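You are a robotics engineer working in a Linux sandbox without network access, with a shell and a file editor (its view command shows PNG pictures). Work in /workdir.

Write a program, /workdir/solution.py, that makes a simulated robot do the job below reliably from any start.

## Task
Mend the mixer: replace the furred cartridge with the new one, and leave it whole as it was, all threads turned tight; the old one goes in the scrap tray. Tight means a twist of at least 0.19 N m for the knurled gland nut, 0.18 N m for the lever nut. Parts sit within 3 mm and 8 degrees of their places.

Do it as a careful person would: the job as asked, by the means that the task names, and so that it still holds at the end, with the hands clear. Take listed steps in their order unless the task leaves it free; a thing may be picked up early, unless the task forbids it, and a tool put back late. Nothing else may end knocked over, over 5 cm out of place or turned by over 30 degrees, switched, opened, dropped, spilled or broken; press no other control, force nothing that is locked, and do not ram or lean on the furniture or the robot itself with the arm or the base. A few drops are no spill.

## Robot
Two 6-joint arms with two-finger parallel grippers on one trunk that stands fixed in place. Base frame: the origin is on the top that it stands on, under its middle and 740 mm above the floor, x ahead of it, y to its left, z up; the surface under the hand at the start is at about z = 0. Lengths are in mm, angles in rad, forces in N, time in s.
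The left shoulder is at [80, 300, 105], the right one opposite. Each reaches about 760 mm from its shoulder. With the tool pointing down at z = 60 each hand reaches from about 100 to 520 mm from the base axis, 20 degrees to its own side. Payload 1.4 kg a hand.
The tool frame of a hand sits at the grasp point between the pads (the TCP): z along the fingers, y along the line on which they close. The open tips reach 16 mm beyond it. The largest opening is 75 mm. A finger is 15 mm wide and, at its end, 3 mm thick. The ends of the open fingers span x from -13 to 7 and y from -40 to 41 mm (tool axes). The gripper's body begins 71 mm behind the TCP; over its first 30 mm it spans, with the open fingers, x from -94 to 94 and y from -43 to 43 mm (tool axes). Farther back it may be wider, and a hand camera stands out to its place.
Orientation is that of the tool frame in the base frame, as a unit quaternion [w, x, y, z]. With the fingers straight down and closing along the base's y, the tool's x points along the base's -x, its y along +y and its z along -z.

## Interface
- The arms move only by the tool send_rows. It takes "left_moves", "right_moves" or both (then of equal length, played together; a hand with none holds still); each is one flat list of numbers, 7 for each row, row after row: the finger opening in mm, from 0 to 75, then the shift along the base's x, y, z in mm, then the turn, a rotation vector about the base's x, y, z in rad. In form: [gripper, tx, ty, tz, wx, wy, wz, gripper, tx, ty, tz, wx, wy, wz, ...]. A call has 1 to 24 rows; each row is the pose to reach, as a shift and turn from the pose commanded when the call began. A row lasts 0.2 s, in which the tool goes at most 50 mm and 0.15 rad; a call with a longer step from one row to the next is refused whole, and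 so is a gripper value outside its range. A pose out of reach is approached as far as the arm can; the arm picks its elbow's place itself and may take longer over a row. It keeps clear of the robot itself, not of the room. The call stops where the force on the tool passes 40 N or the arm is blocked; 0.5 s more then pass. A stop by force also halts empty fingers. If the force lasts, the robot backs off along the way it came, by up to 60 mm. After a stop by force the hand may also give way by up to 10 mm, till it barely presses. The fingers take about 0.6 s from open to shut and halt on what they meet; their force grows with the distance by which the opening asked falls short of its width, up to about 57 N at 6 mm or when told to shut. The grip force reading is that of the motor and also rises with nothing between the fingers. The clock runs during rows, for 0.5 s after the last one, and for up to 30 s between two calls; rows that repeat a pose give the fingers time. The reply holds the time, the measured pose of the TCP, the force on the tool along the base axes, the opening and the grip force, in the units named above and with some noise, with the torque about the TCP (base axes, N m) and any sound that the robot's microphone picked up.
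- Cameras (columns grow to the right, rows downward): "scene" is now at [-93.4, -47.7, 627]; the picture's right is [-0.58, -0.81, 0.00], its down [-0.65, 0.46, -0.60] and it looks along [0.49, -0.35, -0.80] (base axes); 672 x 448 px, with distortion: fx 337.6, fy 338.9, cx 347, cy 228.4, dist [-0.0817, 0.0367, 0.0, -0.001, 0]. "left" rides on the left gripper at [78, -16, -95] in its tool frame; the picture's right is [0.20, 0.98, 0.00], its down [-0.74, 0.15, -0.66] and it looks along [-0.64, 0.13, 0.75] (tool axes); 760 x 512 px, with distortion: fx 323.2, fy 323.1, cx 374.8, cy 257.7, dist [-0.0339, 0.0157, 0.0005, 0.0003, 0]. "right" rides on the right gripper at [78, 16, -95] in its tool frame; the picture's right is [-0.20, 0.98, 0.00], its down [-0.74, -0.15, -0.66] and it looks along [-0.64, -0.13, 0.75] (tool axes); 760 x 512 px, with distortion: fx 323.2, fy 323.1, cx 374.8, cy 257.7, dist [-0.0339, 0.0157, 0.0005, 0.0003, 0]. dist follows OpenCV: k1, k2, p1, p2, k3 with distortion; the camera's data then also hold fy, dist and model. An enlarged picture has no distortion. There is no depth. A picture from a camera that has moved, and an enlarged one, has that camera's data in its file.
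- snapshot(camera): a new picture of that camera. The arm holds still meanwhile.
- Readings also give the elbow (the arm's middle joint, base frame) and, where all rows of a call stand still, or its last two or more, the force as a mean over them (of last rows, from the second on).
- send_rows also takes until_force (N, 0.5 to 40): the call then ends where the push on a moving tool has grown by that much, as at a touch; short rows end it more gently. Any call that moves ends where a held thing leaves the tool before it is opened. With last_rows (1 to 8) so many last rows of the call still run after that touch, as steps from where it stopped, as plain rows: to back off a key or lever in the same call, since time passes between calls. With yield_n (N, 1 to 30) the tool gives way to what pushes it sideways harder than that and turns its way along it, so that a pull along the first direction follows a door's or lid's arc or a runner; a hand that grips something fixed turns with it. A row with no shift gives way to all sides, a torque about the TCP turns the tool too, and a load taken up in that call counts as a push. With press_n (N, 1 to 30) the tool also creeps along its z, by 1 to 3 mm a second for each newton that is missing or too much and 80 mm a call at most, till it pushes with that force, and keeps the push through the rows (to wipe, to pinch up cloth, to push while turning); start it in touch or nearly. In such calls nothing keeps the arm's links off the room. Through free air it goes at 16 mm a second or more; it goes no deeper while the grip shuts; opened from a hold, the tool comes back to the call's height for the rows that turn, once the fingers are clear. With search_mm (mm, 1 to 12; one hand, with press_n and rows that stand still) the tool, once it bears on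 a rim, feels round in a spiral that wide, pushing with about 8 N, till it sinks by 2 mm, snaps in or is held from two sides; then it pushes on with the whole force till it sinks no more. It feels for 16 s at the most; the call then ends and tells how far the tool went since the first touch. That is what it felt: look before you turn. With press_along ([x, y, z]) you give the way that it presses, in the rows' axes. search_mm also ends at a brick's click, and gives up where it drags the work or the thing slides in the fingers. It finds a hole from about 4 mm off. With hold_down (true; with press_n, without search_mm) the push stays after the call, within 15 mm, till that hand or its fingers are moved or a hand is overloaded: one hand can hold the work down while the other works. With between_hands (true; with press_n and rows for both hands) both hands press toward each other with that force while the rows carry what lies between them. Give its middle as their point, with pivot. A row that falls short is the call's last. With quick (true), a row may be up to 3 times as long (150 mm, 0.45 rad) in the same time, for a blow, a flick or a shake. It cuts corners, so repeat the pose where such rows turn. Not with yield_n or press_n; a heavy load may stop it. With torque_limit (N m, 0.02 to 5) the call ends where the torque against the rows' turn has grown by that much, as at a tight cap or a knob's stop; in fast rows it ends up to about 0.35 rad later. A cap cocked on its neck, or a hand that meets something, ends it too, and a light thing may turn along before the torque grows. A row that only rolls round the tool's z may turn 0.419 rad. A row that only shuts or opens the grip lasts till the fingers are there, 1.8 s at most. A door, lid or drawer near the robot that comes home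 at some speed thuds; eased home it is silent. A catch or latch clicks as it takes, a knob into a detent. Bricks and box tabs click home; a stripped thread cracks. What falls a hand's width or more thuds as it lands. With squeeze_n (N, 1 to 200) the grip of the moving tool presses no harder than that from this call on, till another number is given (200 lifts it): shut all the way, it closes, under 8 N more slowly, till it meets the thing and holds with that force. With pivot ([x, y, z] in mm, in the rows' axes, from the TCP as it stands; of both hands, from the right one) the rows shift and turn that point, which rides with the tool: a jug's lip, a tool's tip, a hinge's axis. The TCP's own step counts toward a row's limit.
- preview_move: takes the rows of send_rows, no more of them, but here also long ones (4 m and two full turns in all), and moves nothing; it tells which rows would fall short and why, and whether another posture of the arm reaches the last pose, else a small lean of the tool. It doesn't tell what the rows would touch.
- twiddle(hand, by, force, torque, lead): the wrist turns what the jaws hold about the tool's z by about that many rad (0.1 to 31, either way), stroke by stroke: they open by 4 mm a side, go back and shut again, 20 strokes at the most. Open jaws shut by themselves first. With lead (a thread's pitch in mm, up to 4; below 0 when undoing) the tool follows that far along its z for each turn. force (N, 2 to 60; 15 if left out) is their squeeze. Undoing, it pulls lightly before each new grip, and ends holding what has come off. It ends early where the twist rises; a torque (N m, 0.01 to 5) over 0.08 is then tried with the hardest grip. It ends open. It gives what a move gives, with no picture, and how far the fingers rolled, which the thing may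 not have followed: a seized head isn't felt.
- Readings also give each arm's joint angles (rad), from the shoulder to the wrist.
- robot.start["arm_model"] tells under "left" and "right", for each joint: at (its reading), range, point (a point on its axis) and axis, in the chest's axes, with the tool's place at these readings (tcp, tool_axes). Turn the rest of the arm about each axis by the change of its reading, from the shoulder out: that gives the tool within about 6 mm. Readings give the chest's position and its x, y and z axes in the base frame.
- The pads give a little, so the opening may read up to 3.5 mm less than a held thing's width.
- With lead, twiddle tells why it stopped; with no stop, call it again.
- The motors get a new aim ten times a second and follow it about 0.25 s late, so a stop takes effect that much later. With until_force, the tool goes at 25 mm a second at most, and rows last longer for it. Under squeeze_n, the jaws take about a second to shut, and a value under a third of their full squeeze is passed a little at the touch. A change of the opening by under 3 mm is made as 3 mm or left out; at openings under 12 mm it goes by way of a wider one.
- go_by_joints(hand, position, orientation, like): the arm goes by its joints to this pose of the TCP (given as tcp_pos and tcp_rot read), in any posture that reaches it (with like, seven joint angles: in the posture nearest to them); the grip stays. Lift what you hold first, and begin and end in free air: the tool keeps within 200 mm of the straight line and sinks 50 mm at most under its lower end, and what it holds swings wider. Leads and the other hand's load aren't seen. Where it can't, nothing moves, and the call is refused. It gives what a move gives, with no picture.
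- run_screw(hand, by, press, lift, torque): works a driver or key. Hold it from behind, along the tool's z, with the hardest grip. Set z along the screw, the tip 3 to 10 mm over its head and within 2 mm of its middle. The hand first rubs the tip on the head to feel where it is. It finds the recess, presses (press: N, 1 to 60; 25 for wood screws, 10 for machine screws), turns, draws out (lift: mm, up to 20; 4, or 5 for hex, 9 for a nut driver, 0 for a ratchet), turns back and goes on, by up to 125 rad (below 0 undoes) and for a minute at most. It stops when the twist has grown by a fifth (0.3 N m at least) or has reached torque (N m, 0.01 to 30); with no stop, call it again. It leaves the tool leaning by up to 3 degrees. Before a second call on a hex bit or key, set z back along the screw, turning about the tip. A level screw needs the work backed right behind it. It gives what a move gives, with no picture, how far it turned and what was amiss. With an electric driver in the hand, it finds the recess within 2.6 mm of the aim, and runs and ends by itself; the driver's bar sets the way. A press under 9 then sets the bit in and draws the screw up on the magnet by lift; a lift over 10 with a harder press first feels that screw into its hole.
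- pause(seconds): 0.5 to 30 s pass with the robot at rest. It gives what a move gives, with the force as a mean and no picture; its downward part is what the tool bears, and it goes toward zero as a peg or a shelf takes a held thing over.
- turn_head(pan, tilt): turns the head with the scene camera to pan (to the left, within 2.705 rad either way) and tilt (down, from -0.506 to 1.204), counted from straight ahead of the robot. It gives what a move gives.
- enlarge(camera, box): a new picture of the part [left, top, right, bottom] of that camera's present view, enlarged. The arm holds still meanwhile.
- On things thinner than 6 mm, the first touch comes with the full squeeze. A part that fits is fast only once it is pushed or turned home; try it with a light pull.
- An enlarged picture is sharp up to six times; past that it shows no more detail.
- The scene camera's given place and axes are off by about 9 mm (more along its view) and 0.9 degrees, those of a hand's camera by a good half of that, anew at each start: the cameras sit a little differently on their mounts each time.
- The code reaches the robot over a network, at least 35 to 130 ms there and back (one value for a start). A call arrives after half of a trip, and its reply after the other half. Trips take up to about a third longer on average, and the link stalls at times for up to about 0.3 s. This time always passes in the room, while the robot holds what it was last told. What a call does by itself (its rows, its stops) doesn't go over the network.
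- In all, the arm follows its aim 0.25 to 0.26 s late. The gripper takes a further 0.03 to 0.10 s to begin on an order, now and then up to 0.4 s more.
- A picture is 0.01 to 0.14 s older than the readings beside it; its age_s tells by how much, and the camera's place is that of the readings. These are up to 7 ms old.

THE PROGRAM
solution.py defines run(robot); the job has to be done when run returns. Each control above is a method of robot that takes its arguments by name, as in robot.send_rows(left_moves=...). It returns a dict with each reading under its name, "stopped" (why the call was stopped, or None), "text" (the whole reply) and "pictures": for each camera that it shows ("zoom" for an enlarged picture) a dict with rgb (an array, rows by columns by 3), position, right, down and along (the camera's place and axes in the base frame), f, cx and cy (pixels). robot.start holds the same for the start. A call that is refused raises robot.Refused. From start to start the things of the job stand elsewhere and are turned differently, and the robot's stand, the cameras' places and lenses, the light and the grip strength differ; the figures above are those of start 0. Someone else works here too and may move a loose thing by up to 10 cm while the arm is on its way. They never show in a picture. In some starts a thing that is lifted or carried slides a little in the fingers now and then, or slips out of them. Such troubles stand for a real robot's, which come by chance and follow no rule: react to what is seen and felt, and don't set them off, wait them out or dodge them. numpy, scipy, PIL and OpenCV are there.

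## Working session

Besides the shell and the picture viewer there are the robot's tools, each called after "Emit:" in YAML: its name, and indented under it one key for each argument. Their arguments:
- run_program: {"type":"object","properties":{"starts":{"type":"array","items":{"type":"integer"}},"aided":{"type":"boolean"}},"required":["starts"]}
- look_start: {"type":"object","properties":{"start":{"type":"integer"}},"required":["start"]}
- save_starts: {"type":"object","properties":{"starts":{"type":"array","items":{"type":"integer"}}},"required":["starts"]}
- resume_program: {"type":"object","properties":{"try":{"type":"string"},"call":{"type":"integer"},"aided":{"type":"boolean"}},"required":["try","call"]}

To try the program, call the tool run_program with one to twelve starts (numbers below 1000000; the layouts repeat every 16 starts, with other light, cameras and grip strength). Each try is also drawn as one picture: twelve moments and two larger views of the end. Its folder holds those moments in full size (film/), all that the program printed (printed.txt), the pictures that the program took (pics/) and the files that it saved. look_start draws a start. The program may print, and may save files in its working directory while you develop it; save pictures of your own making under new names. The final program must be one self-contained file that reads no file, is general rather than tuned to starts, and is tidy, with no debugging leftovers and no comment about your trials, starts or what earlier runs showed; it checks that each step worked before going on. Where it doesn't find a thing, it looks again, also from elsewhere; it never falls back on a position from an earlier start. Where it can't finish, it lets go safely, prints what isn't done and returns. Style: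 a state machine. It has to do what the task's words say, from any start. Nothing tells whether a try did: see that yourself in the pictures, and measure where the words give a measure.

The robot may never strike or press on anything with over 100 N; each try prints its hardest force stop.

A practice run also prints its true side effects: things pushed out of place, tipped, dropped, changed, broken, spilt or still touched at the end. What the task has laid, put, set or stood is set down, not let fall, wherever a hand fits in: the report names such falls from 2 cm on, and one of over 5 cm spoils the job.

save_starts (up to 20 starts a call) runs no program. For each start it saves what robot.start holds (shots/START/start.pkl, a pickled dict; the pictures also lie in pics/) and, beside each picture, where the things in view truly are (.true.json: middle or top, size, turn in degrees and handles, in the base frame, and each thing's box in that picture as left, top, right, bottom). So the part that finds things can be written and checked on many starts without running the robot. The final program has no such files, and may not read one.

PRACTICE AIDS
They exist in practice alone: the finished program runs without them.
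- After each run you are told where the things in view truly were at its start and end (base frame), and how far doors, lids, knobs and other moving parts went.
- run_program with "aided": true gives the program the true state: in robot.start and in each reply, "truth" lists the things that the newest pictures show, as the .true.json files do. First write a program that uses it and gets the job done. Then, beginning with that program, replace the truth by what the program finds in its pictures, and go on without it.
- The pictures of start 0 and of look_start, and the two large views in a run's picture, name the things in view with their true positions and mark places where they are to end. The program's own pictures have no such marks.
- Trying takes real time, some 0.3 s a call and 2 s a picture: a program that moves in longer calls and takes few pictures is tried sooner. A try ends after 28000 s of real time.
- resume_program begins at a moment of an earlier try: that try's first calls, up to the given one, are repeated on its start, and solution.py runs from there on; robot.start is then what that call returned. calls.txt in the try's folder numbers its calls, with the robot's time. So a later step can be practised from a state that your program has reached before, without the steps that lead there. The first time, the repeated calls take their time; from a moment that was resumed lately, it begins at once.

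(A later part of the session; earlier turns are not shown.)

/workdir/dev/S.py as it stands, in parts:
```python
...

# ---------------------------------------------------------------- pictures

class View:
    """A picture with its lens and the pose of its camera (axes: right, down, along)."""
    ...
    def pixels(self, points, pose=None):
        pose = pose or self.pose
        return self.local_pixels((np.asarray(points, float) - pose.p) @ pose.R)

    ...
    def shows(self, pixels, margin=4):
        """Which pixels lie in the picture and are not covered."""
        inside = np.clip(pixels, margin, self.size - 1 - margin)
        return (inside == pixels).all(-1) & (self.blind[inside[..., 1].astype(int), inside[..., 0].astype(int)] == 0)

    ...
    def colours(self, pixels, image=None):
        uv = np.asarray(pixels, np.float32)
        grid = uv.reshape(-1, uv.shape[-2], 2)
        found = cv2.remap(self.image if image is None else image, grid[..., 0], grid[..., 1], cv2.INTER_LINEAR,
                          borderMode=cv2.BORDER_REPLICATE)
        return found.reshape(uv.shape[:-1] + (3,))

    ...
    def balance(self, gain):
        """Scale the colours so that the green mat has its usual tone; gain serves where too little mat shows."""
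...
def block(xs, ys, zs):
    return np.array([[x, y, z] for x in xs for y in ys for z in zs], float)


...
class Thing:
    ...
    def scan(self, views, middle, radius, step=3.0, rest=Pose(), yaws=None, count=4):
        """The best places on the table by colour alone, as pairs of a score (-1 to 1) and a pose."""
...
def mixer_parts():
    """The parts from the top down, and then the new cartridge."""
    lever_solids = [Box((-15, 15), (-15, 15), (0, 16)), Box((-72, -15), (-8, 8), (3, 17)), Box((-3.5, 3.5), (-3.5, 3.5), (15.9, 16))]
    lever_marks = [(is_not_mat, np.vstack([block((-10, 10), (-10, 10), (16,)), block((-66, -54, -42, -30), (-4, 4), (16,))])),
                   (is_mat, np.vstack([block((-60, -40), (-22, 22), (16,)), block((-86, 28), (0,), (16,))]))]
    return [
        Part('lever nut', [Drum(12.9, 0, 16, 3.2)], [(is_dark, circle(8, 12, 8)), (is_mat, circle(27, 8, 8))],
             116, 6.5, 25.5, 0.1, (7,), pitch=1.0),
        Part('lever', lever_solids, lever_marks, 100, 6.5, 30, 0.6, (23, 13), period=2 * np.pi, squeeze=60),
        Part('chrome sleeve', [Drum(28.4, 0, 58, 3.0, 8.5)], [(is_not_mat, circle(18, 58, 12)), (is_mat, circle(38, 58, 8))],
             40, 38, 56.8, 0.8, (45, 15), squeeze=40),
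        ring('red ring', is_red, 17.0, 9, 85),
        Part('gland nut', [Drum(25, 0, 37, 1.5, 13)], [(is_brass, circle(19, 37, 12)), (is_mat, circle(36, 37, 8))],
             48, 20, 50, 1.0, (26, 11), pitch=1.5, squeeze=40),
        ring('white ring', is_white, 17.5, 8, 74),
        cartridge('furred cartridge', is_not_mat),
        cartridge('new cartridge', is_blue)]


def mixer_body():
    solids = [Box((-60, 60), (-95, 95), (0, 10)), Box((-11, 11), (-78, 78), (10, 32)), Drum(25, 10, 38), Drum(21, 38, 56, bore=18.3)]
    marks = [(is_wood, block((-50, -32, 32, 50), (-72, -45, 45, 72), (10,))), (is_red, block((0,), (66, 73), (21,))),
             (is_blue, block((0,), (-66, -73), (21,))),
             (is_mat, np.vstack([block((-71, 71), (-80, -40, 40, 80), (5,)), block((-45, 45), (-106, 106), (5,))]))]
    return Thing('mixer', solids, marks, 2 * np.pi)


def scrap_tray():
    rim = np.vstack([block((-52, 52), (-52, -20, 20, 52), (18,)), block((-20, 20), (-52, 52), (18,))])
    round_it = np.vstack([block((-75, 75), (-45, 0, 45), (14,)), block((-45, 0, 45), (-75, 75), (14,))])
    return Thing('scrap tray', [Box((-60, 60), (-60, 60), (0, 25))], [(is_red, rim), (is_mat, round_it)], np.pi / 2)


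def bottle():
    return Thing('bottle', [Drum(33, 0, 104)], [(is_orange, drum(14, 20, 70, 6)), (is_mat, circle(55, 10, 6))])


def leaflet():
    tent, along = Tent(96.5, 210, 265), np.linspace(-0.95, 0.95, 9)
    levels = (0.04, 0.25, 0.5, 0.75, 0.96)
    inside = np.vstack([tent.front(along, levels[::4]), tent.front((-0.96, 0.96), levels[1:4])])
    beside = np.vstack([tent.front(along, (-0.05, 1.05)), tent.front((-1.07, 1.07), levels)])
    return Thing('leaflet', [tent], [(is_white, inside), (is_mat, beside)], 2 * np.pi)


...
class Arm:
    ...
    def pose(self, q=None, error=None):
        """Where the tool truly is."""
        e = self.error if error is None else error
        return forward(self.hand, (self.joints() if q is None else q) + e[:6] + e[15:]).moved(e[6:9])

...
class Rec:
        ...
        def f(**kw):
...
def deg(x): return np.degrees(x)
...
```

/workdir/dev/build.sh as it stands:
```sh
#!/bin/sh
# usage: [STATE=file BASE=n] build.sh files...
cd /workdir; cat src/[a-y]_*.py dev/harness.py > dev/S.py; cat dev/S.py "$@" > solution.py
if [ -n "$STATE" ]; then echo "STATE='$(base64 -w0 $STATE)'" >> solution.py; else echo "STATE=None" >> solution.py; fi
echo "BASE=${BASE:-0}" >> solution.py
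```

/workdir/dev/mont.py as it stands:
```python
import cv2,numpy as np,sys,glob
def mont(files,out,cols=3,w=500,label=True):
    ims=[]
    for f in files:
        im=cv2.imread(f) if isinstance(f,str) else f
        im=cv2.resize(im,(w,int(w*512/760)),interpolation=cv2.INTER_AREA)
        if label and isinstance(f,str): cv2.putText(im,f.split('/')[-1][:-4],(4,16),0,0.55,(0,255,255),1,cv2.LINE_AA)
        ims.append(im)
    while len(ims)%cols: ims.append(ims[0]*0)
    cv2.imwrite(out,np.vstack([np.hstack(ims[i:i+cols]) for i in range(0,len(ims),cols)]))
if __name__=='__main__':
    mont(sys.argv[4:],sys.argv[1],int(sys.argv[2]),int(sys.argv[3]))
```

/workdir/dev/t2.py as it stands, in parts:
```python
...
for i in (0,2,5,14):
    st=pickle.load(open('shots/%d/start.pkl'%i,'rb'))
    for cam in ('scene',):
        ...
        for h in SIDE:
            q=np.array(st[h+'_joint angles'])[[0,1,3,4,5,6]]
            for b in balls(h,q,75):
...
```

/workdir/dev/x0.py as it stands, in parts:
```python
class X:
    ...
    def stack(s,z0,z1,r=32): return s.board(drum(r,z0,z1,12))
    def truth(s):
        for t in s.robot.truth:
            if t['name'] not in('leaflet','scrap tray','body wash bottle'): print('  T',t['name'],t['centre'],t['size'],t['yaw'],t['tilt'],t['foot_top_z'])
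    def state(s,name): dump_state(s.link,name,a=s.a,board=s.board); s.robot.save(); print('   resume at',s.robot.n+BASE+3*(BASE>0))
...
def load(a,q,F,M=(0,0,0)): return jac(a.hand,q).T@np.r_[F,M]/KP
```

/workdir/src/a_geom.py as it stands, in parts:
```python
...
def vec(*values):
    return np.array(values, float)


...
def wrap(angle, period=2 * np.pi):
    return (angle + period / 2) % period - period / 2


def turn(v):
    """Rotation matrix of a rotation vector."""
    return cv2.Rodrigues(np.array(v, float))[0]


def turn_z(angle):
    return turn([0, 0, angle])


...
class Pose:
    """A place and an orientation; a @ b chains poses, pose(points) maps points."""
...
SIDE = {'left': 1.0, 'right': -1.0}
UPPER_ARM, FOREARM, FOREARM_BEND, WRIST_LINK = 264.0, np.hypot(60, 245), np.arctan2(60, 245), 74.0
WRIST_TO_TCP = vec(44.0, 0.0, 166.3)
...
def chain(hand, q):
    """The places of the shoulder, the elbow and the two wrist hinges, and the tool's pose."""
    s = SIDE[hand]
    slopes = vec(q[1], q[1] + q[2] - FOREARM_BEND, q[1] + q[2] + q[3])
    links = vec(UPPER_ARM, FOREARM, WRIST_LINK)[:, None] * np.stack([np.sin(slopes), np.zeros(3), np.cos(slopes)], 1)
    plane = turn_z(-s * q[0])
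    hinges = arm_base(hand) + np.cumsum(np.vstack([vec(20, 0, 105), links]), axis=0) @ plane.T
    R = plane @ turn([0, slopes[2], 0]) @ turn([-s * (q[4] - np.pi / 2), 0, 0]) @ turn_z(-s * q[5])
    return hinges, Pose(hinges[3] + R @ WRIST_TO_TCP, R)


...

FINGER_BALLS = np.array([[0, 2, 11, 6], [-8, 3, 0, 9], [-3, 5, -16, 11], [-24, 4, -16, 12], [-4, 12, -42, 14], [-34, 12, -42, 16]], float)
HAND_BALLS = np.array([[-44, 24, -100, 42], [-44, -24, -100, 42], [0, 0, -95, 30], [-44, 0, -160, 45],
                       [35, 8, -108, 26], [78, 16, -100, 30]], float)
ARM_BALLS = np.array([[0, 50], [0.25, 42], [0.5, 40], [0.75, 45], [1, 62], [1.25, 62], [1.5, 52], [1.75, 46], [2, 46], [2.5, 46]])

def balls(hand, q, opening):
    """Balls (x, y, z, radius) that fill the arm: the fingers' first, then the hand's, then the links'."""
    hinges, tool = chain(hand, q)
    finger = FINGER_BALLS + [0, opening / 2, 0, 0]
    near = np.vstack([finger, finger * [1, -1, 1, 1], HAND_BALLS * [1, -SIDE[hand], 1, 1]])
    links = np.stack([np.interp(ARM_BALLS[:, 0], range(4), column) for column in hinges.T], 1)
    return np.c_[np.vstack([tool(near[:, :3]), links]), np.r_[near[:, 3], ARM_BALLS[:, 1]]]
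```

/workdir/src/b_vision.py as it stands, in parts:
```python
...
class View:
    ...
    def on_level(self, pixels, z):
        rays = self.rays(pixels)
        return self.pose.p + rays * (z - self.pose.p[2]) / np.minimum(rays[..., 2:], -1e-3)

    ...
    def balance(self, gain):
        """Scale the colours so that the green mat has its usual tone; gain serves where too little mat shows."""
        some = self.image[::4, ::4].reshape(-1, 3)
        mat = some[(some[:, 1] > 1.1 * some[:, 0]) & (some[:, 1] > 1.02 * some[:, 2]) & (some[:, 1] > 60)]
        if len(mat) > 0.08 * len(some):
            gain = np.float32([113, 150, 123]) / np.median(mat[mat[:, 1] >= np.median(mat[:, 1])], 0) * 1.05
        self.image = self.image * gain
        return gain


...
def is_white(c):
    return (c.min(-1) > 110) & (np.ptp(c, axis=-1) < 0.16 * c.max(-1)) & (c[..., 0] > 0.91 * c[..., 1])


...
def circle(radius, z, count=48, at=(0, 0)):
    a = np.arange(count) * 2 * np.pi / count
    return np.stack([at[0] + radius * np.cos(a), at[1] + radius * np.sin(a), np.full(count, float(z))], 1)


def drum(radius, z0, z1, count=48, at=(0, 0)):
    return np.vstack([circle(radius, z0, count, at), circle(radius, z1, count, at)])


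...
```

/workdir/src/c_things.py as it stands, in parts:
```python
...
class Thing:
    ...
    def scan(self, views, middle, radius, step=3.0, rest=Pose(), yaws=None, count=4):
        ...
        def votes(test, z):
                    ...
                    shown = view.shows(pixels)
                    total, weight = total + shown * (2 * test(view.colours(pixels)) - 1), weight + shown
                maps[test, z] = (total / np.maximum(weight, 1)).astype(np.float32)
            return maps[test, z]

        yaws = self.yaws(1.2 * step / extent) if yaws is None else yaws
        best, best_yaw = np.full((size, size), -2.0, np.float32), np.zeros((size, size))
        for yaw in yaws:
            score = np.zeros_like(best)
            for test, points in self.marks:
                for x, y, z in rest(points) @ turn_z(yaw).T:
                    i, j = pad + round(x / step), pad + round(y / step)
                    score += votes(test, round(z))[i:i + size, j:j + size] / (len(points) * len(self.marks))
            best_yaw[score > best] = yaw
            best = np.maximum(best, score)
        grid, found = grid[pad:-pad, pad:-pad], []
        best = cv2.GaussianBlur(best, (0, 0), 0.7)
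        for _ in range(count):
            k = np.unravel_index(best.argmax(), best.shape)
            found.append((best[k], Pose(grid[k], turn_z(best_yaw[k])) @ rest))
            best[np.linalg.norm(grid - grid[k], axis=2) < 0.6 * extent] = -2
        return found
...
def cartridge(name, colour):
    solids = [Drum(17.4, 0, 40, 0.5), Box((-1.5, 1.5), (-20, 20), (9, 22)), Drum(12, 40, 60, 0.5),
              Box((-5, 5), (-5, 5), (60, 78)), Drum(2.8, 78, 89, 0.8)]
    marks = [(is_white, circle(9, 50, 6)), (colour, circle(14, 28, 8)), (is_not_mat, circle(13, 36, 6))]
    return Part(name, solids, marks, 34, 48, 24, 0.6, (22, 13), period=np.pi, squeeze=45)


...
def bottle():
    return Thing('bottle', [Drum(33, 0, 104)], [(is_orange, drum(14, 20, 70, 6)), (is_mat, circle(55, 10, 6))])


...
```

View /tmp/m.png

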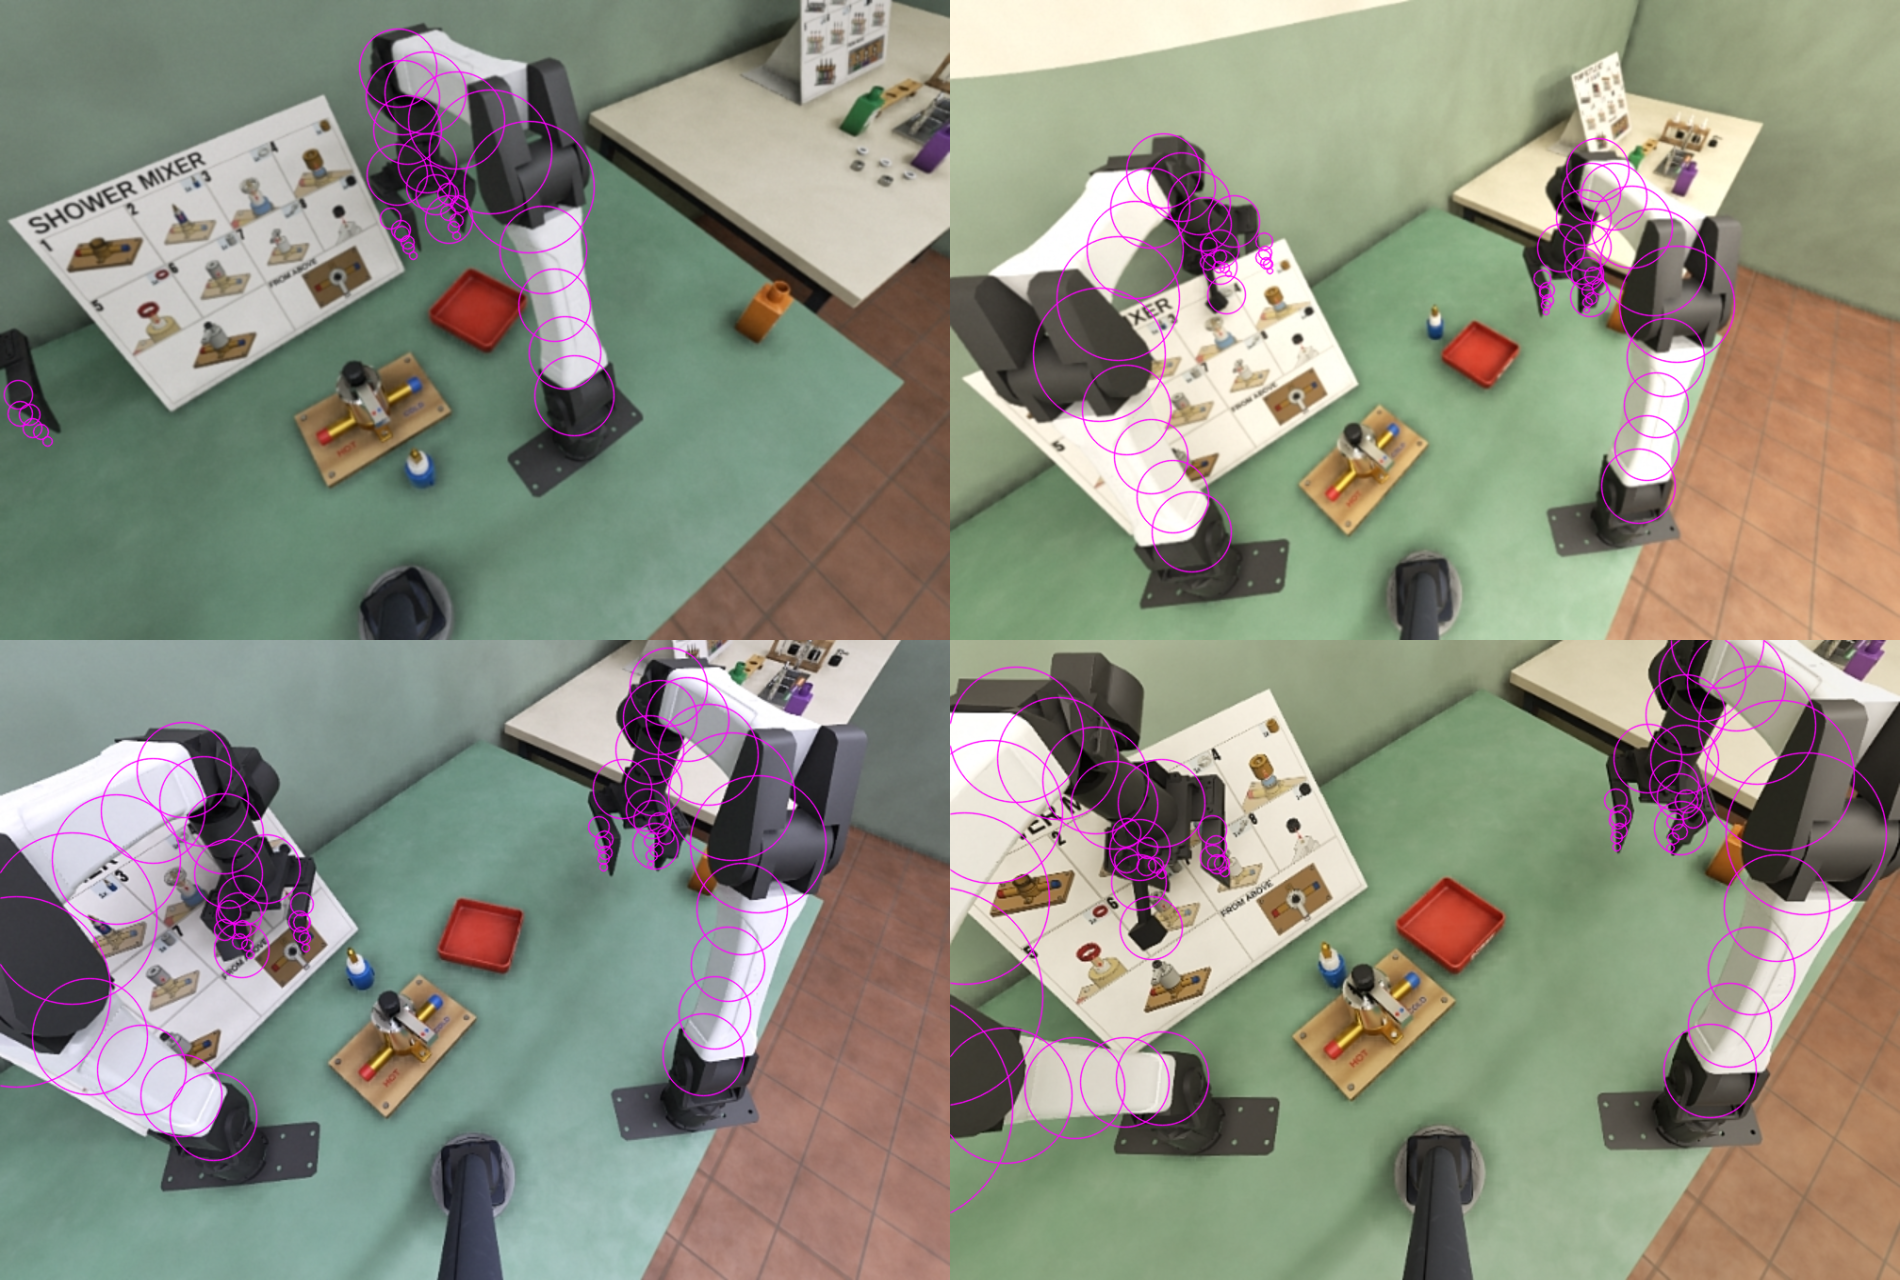

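```bash
cd /workdir; python3 - <<'EOF'
s=open('src/a_geom.py').read()
s=s.replace("UPPER_ARM, FOREARM, FOREARM_BEND, WRIST_LINK = 264.0, np.hypot(60, 245), np.arctan2(60, 245), 74.0",
"""LINKS = vec(264, 60, 245, 74)
UPPER_ARM, FOREARM, FOREARM_BEND, WRIST_LINK = LINKS[0], np.hypot(*LINKS[1:3]), np.arctan2(*LINKS[1:3]), LINKS[3]""")
s=s.replace('''the shoulder, the elbow and the two wrist hinges, and''','''the shoulder, the elbow, the forearm's heel and the two wrist hinges, and''')
s=s.replace('''    slopes = vec(q[1], q[1] + q[2] - FOREARM_BEND, q[1] + q[2] + q[3])
    links = vec(UPPER_ARM, FOREARM, WRIST_LINK)[:, None] * np.stack([np.sin(slopes), np.zeros(3), np.cos(slopes)], 1)
''','''    slopes = vec(q[1], q[1] + q[2] - np.pi / 2, q[1] + q[2], q[1] + q[2] + q[3])
    links = LINKS[:, None] * np.stack([np.sin(slopes), np.zeros(4), np.cos(slopes)], 1)
''')
s=s.replace("turn([0, slopes[2], 0])","turn([0, slopes[3], 0])").replace("Pose(hinges[3] + R @","Pose(hinges[4] + R @")
s=s.replace("[-4, 12, -42, 14], [-34, 12, -42, 16]], float)","[-4, 12, -42, 14],\n                         [-34, 12, -42, 16], [-20, 8, -72, 26], [-55, 8, -72, 26]], float)")
s=s.replace("[[0, 50], [0.25, 42], [0.5, 40], [0.75, 45], [1, 62], [1.25, 62], [1.5, 52], [1.75, 46], [2, 46], [2.5, 46]]","[[0, 50], [0.2, 42], [0.4, 40], [0.6, 40], [0.8, 45], [1, 55], [2, 52], [2.2, 50], [2.4, 42], [2.6, 40], [2.8, 42],\n                      [3, 46], [3.5, 50], [4, 50]]").replace("range(4), column","range(5), column")
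open('src/a_geom.py','w').write(s)
EOF
dev/build.sh; cat > dev/t3.py <<'EOF'
import sys; sys.path.insert(0,'dev')
from S import *
import json
from mont import mont
ims=[]
def cover(v,bs):
    for b in bs: v.cover(b[None,:3].repeat(2,0),b[3]+8)
for i in range(16):
    st=pickle.load(open('shots/%d/start.pkl'%i,'rb')); tr={t['name']:t for t in json.load(open('shots/%d/pics/000_scene.true.json'%i))['things'] if 'centre' in t}
    v=View(st['pictures']['scene']); v.balance(np.ones(3,np.float32))
    for h in SIDE: cover(v,balls(h,np.array(st[h+'_joint angles'])[[0,1,3,4,5,6]],75))
    im=np.clip(v.image,0,255).astype(np.uint8); im[v.blind>0]//=2
    o=[]
    for th,name,off,step,kw in ((mixer_body(),'chrome sleeve',90,5,{}),(leaflet(),'leaflet',90,7,dict(yaws=np.arange(-1.6,1.6,.04))),(scrap_tray(),'scrap tray',0,5,{}),(bottle(),'body wash bottle',0,6,{}),(mixer_parts()[-1],'new cartridge',0,4,dict(yaws=[0]))):
        t=time.time(); f=th.scan([v],vec(300,0),600,step,**kw); s,p=f[0]
        T=tr.get(name)
        o.append('%.2f/%.2f %s'%(s,f[1][0],'(%d,%d,%d)'%(*(p.p[:2]-T['centre'][:2]),deg(wrap(p.yaw-np.radians(T['yaw']+off),th.period or 1e-9))) if T else 'none')+' %.1fs'%(time.time()-t))
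        cv2.polylines(im,[cv2.convexHull(np.int32(v.pixels(p(th.corners))))],True,(255,0,255),1)
    print(i,' | '.join(o)); ims.append(im[...,::-1])
mont(ims,'/tmp/m.png',4,480)
EOF
python3 dev/t3.py
```

```text
0 0.67/0.50 (10,-10,-5) 0.2s | 0.58/0.58 (36,-17,14) 0.2s | 0.81/0.33 (7,-13,-1) 0.0s | 0.40/0.37 none 0.0s | 0.26/0.26 (720,283,-14) 0.1s
1 0.59/0.48 (15,10,3) 0.2s | 0.71/0.66 (129,-41,-86) 0.2s | 0.88/0.32 (15,10,0) 0.0s | 0.46/0.42 (15,-2,0) 0.0s | 0.30/0.28 (566,345,33) 0.1s
2 0.81/0.51 (-3,10,-2) 0.2s | 0.51/0.50 (127,-77,-117) 0.2s | 0.81/0.29 (2,13,3) 0.0s | 0.41/0.39 (60,165,0) 0.0s | 0.36/0.36 (325,-294,-27) 0.1s
3 0.67/0.54 (-5,0,-5) 0.2s | 0.30/0.27 (55,-80,88) 0.2s | 0.68/0.31 (-1,4,-4) 0.0s | 0.41/0.38 none 0.0s | 0.17/0.17 (212,5,-27) 0.1s
4 0.72/0.37 (0,-5,0) 0.1s | 0.38/0.31 (118,70,87) 0.2s | 0.35/0.32 (5,0,-4) 0.0s | 0.41/0.40 none 0.0s | 0.15/0.11 (366,-35,45) 0.1s
5 0.75/0.50 (-3,0,-2) 0.1s | 0.48/0.44 (123,-9,-114) 0.2s | 0.96/0.32 (-3,-3,-12) 0.0s | 0.41/0.40 (54,171,0) 0.0s | 0.22/0.19 (481,-519,63) 0.1s
6 0.51/0.37 (0,30,-2) 0.2s | 0.48/0.34 (-313,-602,36) 0.2s | 0.93/0.31 (0,10,0) 0.0s | 0.48/0.41 (3,-2,0) 0.0s | 0.10/0.04 (452,-4,40) 0.1s
7 0.42/0.28 (-30,-230,162) 0.2s | 0.24/0.21 (-68,-479,-10) 0.2s | 0.91/0.33 (-5,-5,0) 0.0s | 0.40/0.39 (351,760,0) 0.0s | 0.02/0.01 (-479,-535,63) 0.1s
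8 0.65/0.46 (2,-10,-2) 0.2s | 0.39/0.36 (304,-591,20) 0.2s | 0.83/0.32 (7,-7,-4) 0.0s | 0.41/0.39 (66,165,0) 0.0s | 0.09/0.06 (353,450,-21) 0.1s
9 0.57/0.46 (15,10,-2) 0.2s | 0.37/0.27 (162,-91,84) 0.2s | 0.73/0.32 (18,9,0) 0.0s | 0.41/0.40 none 0.0s | 0.16/0.12 (435,-47,-27) 0.1s
10 0.56/0.37 (10,-5,-2) 0.2s | 0.23/0.20 (13,-415,-8) 0.2s | 0.33/0.26 (-115,95,32) 0.0s | 0.41/0.39 none 0.0s | 0.10/0.02 (-6,5,-26) 0.1s
11 0.75/0.46 (7,-15,-2) 0.2s | 0.55/0.48 (56,69,-103) 0.2s | 0.69/0.32 (7,-17,3) 0.0s | 0.40/0.40 (54,171,0) 0.0s | 0.29/0.27 (288,-543,11) 0.1s
12 0.67/0.41 (16,6,-2) 0.2s | 0.81/0.72 (-30,-7,-142) 0.2s | 0.62/0.32 (11,9,0) 0.0s | 0.40/0.37 (-23,860,0) 0.0s | 0.29/0.25 (486,322,24) 0.1s
13 0.57/0.34 (5,-10,-5) 0.2s | 0.53/0.53 (229,123,97) 0.2s | 0.34/0.33 (5,-30,-25) 0.0s | 0.42/0.39 none 0.0s | 0.18/0.18 (370,200,-49) 0.1s
14 0.73/0.48 (-3,0,-2) 0.1s | 0.40/0.39 (77,84,5) 0.2s | 0.79/0.32 (-7,1,0) 0.0s | 0.41/0.40 (54,171,0) 0.0s | 0.26/0.23 (522,-509,-8) 0.1s
15 0.63/0.59 (5,-20,-2) 0.2s | 0.69/0.67 (9,-24,-2) 0.2s | 0.65/0.30 (3,-15,-2) 0.0s | 0.41/0.39 none 0.0s | 0.31/0.31 (450,-271,-13) 0.1s
```

View /tmp/m.png

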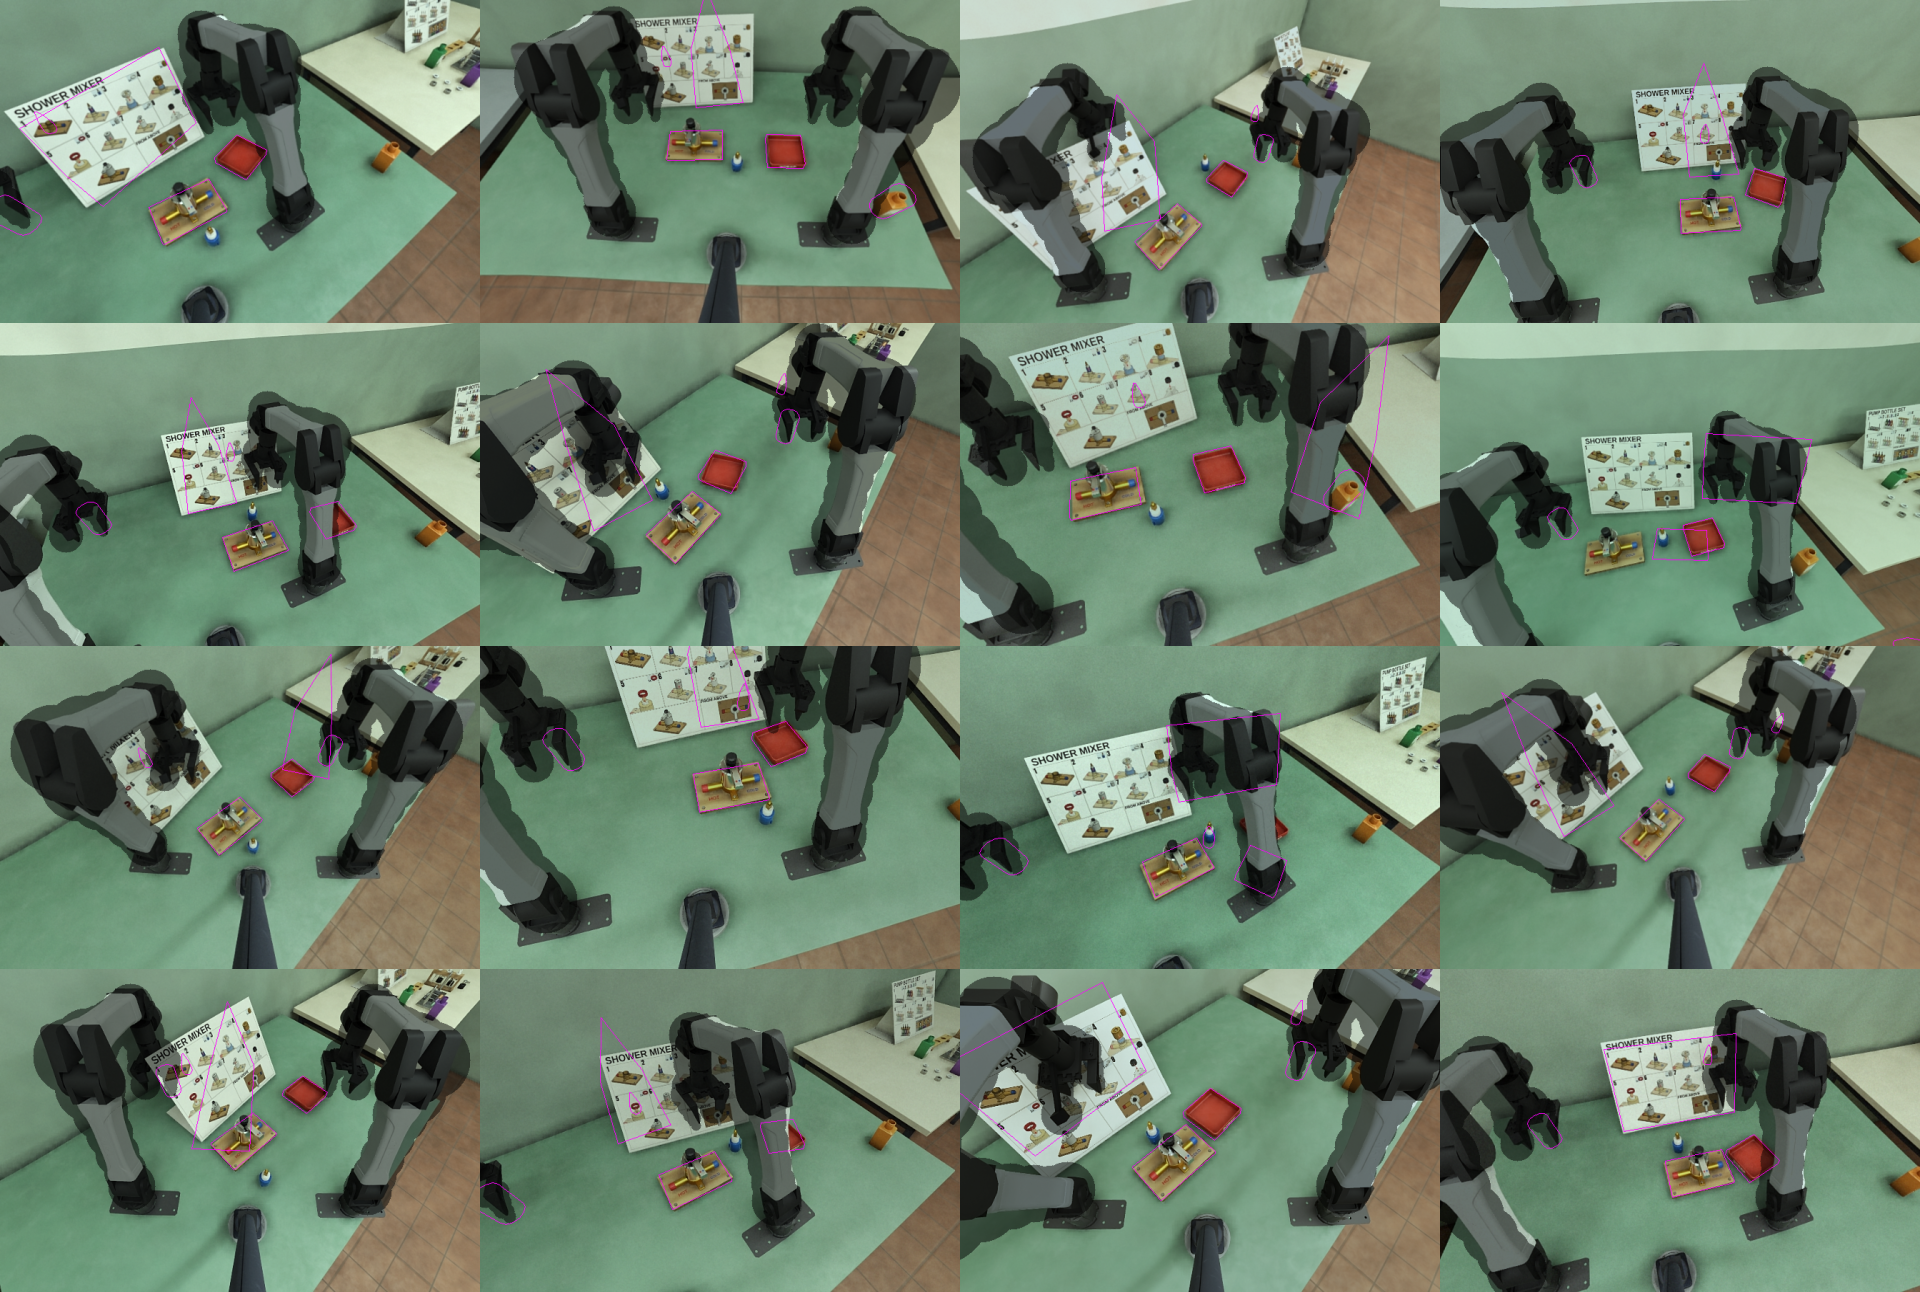

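```bash
cd /workdir; python3 - <<'EOF'
import sys; sys.path.insert(0,'dev')
from S import *
import glob,json
# raw mat and white colours per start and camera
for i in range(16):
    st=pickle.load(open('shots/%d/start.pkl'%i,'rb')); o=[]
    for cam in ('scene','left','right'):
        v=View(st['pictures'][cam]); 
        g=block(np.arange(100,450,10),np.arange(-450,350,10),(0,)); px=v.pixels(g); c=v.colours(px)[v.shows(px)]
        m=c[(c[:,1]>1.1*c[:,0])&(c[:,1]>1.02*c[:,2])&(c[:,1]>60)]
        a=v.image.reshape(-1,3); w=a[a.min(1)>np.percentile(a.min(1),97)]
        o.append('%s %s %d w%s'%(cam[0],np.median(m,0).astype(int) if len(m) else '-',len(m),np.median(w,0).astype(int)))
    print(i,' | '.join(o))
for f in sorted(glob.glob('runs/022_start0/pics/*.png'))[::4][:24]:
    a=cv2.imread(f)[...,::-1].reshape(-1,3).astype(float); m=a[(a[:,1]>1.1*a[:,0])&(a[:,1]>1.02*a[:,2])&(a[:,1]>60)]
    print(f[-13:],np.percentile(m,[20,50,90],axis=0).astype(int).tolist() if len(m) else '',end=' ; ')
EOF
```

```text
0 s [ 92 121 101] 1942 w[214 213 214] | l [ 98 128 104] 267 w[214 211 202] | r [ 94 128 105] 352 w[194 200 195]
1 s [118 143 116] 2024 w[247 234 230] | l [117 144 118] 183 w[233 224 214] | r [125 159 134] 365 w[241 241 236]
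2 s [142 173 134] 1766 w[255 255 254] | l - 0 w[254 236 218] | r [148 177 143] 319 w[253 246 221]
3 s [145 173 139] 2130 w[255 255 255] | l [136 157 123] 288 w[234 220 204] | r [134 168 138] 253 w[232 236 228]
4 s [ 99 125 105] 2238 w[237 232 232] | l [ 92 118  98] 283 w[125 129 132] | r [104 133 111] 408 w[218 214 209]
5 s [119 152 140] 1896 w[246 246 255] | l [113 143 127] 370 w[214 210 208] | r [126 151 135] 421 w[246 230 218]
6 s [149 174 147] 2069 w[255 255 255] | l [121 142 122] 200 w[212 204 200] | r [133 159 137] 384 w[224 220 215]
7 s [123 159 134] 2078 w[250 251 250] | l [134 166 143] 164 w[226 226 220] | r [156 192 167] 354 w[-9223372036854775808 -9223372036854775808 -9223372036854775808]
8 s [119 148 130] 1851 w[219 221 226] | l [134 160 136] 420 w[233 223 215] | r [150 185 169] 319 w[253 255 251]
9 s [142 173 146] 2133 w[255 255 255] | l [144 174 147] 279 w[255 248 240] | r [130 155 131] 296 w[230 222 216]
10 s [ 94 124 103] 2089 w[220 220 218] | l [112 141 116] 280 w[227 220 214] | r [ 98 127 102] 378 w[191 189 180]
11 s [117 141 113] 1935 w[217 214 208] | l [132 154 123] 449 w[230 219 203] | r [144 178 152] 317 w[251 254 240]
12 s [115 149 126] 1954 w[238 237 236] | l [ 86 116  94] 105 w[180 186 173] | r [146 182 157] 412 w[252 249 241]
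13 s [128 158 136] 1937 w[228 226 222] | l [156 192 170] 284 w[218 222 230] | r [137 166 145] 345 w[235 231 226]
14 s [132 157 122] 1829 w[244 240 229] | l [123 150 115] 118 w[232 228 214] | r [132 155 122] 446 w[219 212 188]
15 s [120 150 121] 2105 w[255 254 249] | l [114 145 124] 284 w[182 181 177] | r [121 155 133] 438 w[239 239 238]
/671_zoom.png [[74, 101, 82], [91, 123, 101], [103, 137, 114]] ; 680_right.png [[96, 129, 108], [110, 149, 125], [119, 161, 134]] ; /688_zoom.png [[60, 82, 66], [71, 96, 78], [97, 131, 109]] ; /712_zoom.png [[72, 95, 79], [87, 116, 98], [97, 131, 109]] ; 734_right.png [[82, 111, 92], [93, 128, 106], [100, 134, 112]] ; /743_zoom.png [[70, 95, 78], [88, 120, 99], [125, 163, 142]] ; /751_zoom.png [[81, 110, 90], [95, 129, 106], [111, 149, 125]] ; /759_zoom.png [[78, 105, 88], [102, 138, 118], [113, 150, 129]] ; 
numpy/_core/fromnumeric.py:3860: RuntimeWarning: Mean of empty slice.
  return _methods._mean(a, axis=axis, dtype=dtype,
numpy/_core/_methods.py:136: RuntimeWarning: invalid value encountered in divide
  ret = um.true_divide(
<stdin>:12: RuntimeWarning: invalid value encountered in cast
```

```bash
cd /workdir; python3 - <<'EOF'
s=open('src/b_vision.py').read()
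a=s.index("        some = self.image[::4, ::4].reshape(-1, 3)"); b=s.index("        self.image = self.image * gain")
s=s[:a]+"""        pixels = np.stack(np.meshgrid(*(np.arange(4, n, 8) for n in self.size)), -1)
        near = np.linalg.norm((self.on_level(pixels, 0) - self.pose.p)[..., :2], axis=-1) < 450
        some = self.colours(pixels)[near]
        mat = some[(some[:, 1] > 1.1 * some[:, 0]) & (some[:, 1] > 1.02 * some[:, 2]) & (some[:, 1] > 60)]
        if len(mat) > 0.08 * near.size:
            gain = np.float32([126, 157, 134]) / np.median(mat[mat[:, 1] >= np.median(mat[:, 1])], 0)
"""+s[b:]
s=s.replace("(np.ptp(c, axis=-1) < 0.16 * c.max(-1)) & (c[..., 0] > 0.91 * c[..., 1])","(np.ptp(c, axis=-1) < 0.18 * c.max(-1)) & (c[..., 0] > 0.94 * c[..., 1])")
open('src/b_vision.py','w').write(s)
s=open('src/c_things.py').read()
a=s.index("            score = np.zeros_like(best)"); b=s.index("            best_yaw[score > best]")
s=s[:a]+"""            shares = np.zeros((len(self.marks), size, size), np.float32)
            for share, (test, points) in zip(shares, self.marks):
                for x, y, z in rest(points) @ turn_z(yaw).T:
                    i, j = pad + round(x / step), pad + round(y / step)
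                    share += votes(test, round(z))[i:i + size, j:j + size] / len(points)
            score = (shares.mean(0) + shares.min(0)) / 2
"""+s[b:]
s=s.replace("marks = [(is_white, circle(9, 50, 6)), (colour, circle(14, 28, 8)), (is_not_mat, circle(13, 36, 6))]","marks = [(is_white, circle(10, 54, 8)), (colour, np.vstack([circle(15, 37, 8), circle(8, 24, 4)])), (is_mat, circle(32, 50, 6))]")
s=s.replace("[(is_orange, drum(14, 20, 70, 6)), (is_mat, circle(55, 10, 6))]","[(is_orange, drum(16, 12, 80, 6))]")
open('src/c_things.py','w').write(s)
s=open('dev/t3.py').read()
s=s.replace("dict(yaws=np.arange(-1.6,1.6,.04))","dict(yaws=np.radians(tr['chrome sleeve']['yaw']+90)+np.arange(-.7,.7,.03))").replace("+' %.1fs'%(time.time()-t)","").replace("vec(300,0),600","vec(300,-50),650")
open('dev/t3.py','w').write(s)
EOF
dev/build.sh; python3 dev/t3.py
```

```text
0 0.33/0.18 (10,-10,-2) | 0.43/0.15 (15,-11,-1) | 0.73/0.23 (12,-13,-1) | 0.87/0.54 none | 0.20/0.07 (4,-7,-14)
1 0.30/0.09 (15,15,0) | 0.34/0.18 (17,14,-1) | 0.81/0.20 (15,5,8) | 0.57/0.33 (15,2,0) | 0.21/0.07 (6,11,33)
2 0.60/0.05 (-3,10,-2) | 0.46/0.16 (1,13,0) | 0.79/0.20 (2,13,-4) | 0.28/0.21 (0,13,0) | 0.28/0.07 (-11,12,-27)
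3 0.53/0.18 (-5,0,0) | 0.30/0.19 (6,-116,2) | 0.62/0.18 (-1,4,15) | 0.30/0.00 none | 0.20/0.07 (-8,3,-27)
4 0.46/0.16 (5,-5,0) | 0.41/0.22 (6,-8,-2) | 0.36/0.16 (5,0,4) | 0.00/0.00 none | 0.37/0.11 (-10,3,45)
5 0.50/0.12 (-3,0,-2) | 0.36/0.16 (4,4,-3) | 0.93/0.21 (-3,-3,0) | 0.01/0.00 (-18,-5,0) | 0.35/0.08 (-11,-1,63)
6 0.24/0.13 (0,25,3) | 0.38/0.16 (9,20,1) | 0.93/0.21 (-5,10,0) | 0.64/0.51 (-9,8,0) | 0.08/0.07 (252,-298,40)
7 0.27/0.07 (0,5,3) | 0.52/0.19 (2,-4,-2) | 0.91/0.19 (-5,-5,0) | 0.83/0.62 (-15,-4,0) | 0.18/0.07 (-7,-1,63)
8 0.45/0.06 (7,-5,-2) | 0.38/0.21 (-11,10,-2) | 0.80/0.23 (7,-7,0) | 0.32/0.24 (12,-5,0) | 0.07/0.06 (397,-304,-21)
9 0.31/0.12 (15,10,0) | 0.35/0.22 (29,20,1) | 0.66/0.25 (23,4,0) | 0.00/0.00 none | 0.07/0.07 (299,491,-27)
10 0.30/0.17 (5,0,0) | 0.39/0.22 (20,11,2) | 0.26/0.12 (10,-25,-4) | 0.09/0.00 none | 0.31/0.07 (2,-5,-26)
11 0.47/0.08 (7,-15,-2) | 0.41/0.17 (7,-2,-3) | 0.68/0.19 (2,-17,0) | 0.01/0.00 (0,-17,0) | 0.11/0.07 (0,-13,11)
12 0.40/0.08 (16,6,3) | 0.41/0.18 (12,13,0) | 0.61/0.27 (11,4,-4) | 0.00/0.00 (-875,-150,0) | 0.11/0.07 (6,8,24)
13 0.32/0.16 (5,-10,-5) | 0.39/0.17 (12,-18,-4) | 0.31/0.13 (0,-25,-13) | 0.00/0.00 none | 0.08/0.07 (142,642,-49)
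14 0.61/0.12 (-3,0,-2) | 0.44/0.15 (-7,6,4) | 0.76/0.20 (-2,1,7) | 0.23/0.21 (0,-5,0) | 0.18/0.07 (-6,1,-8)
15 0.30/0.21 (5,-20,-5) | 0.38/0.20 (9,-11,-4) | 0.60/0.15 (8,-15,-2) | 0.00/0.00 none | 0.27/0.11 (-6,-13,-13)
```

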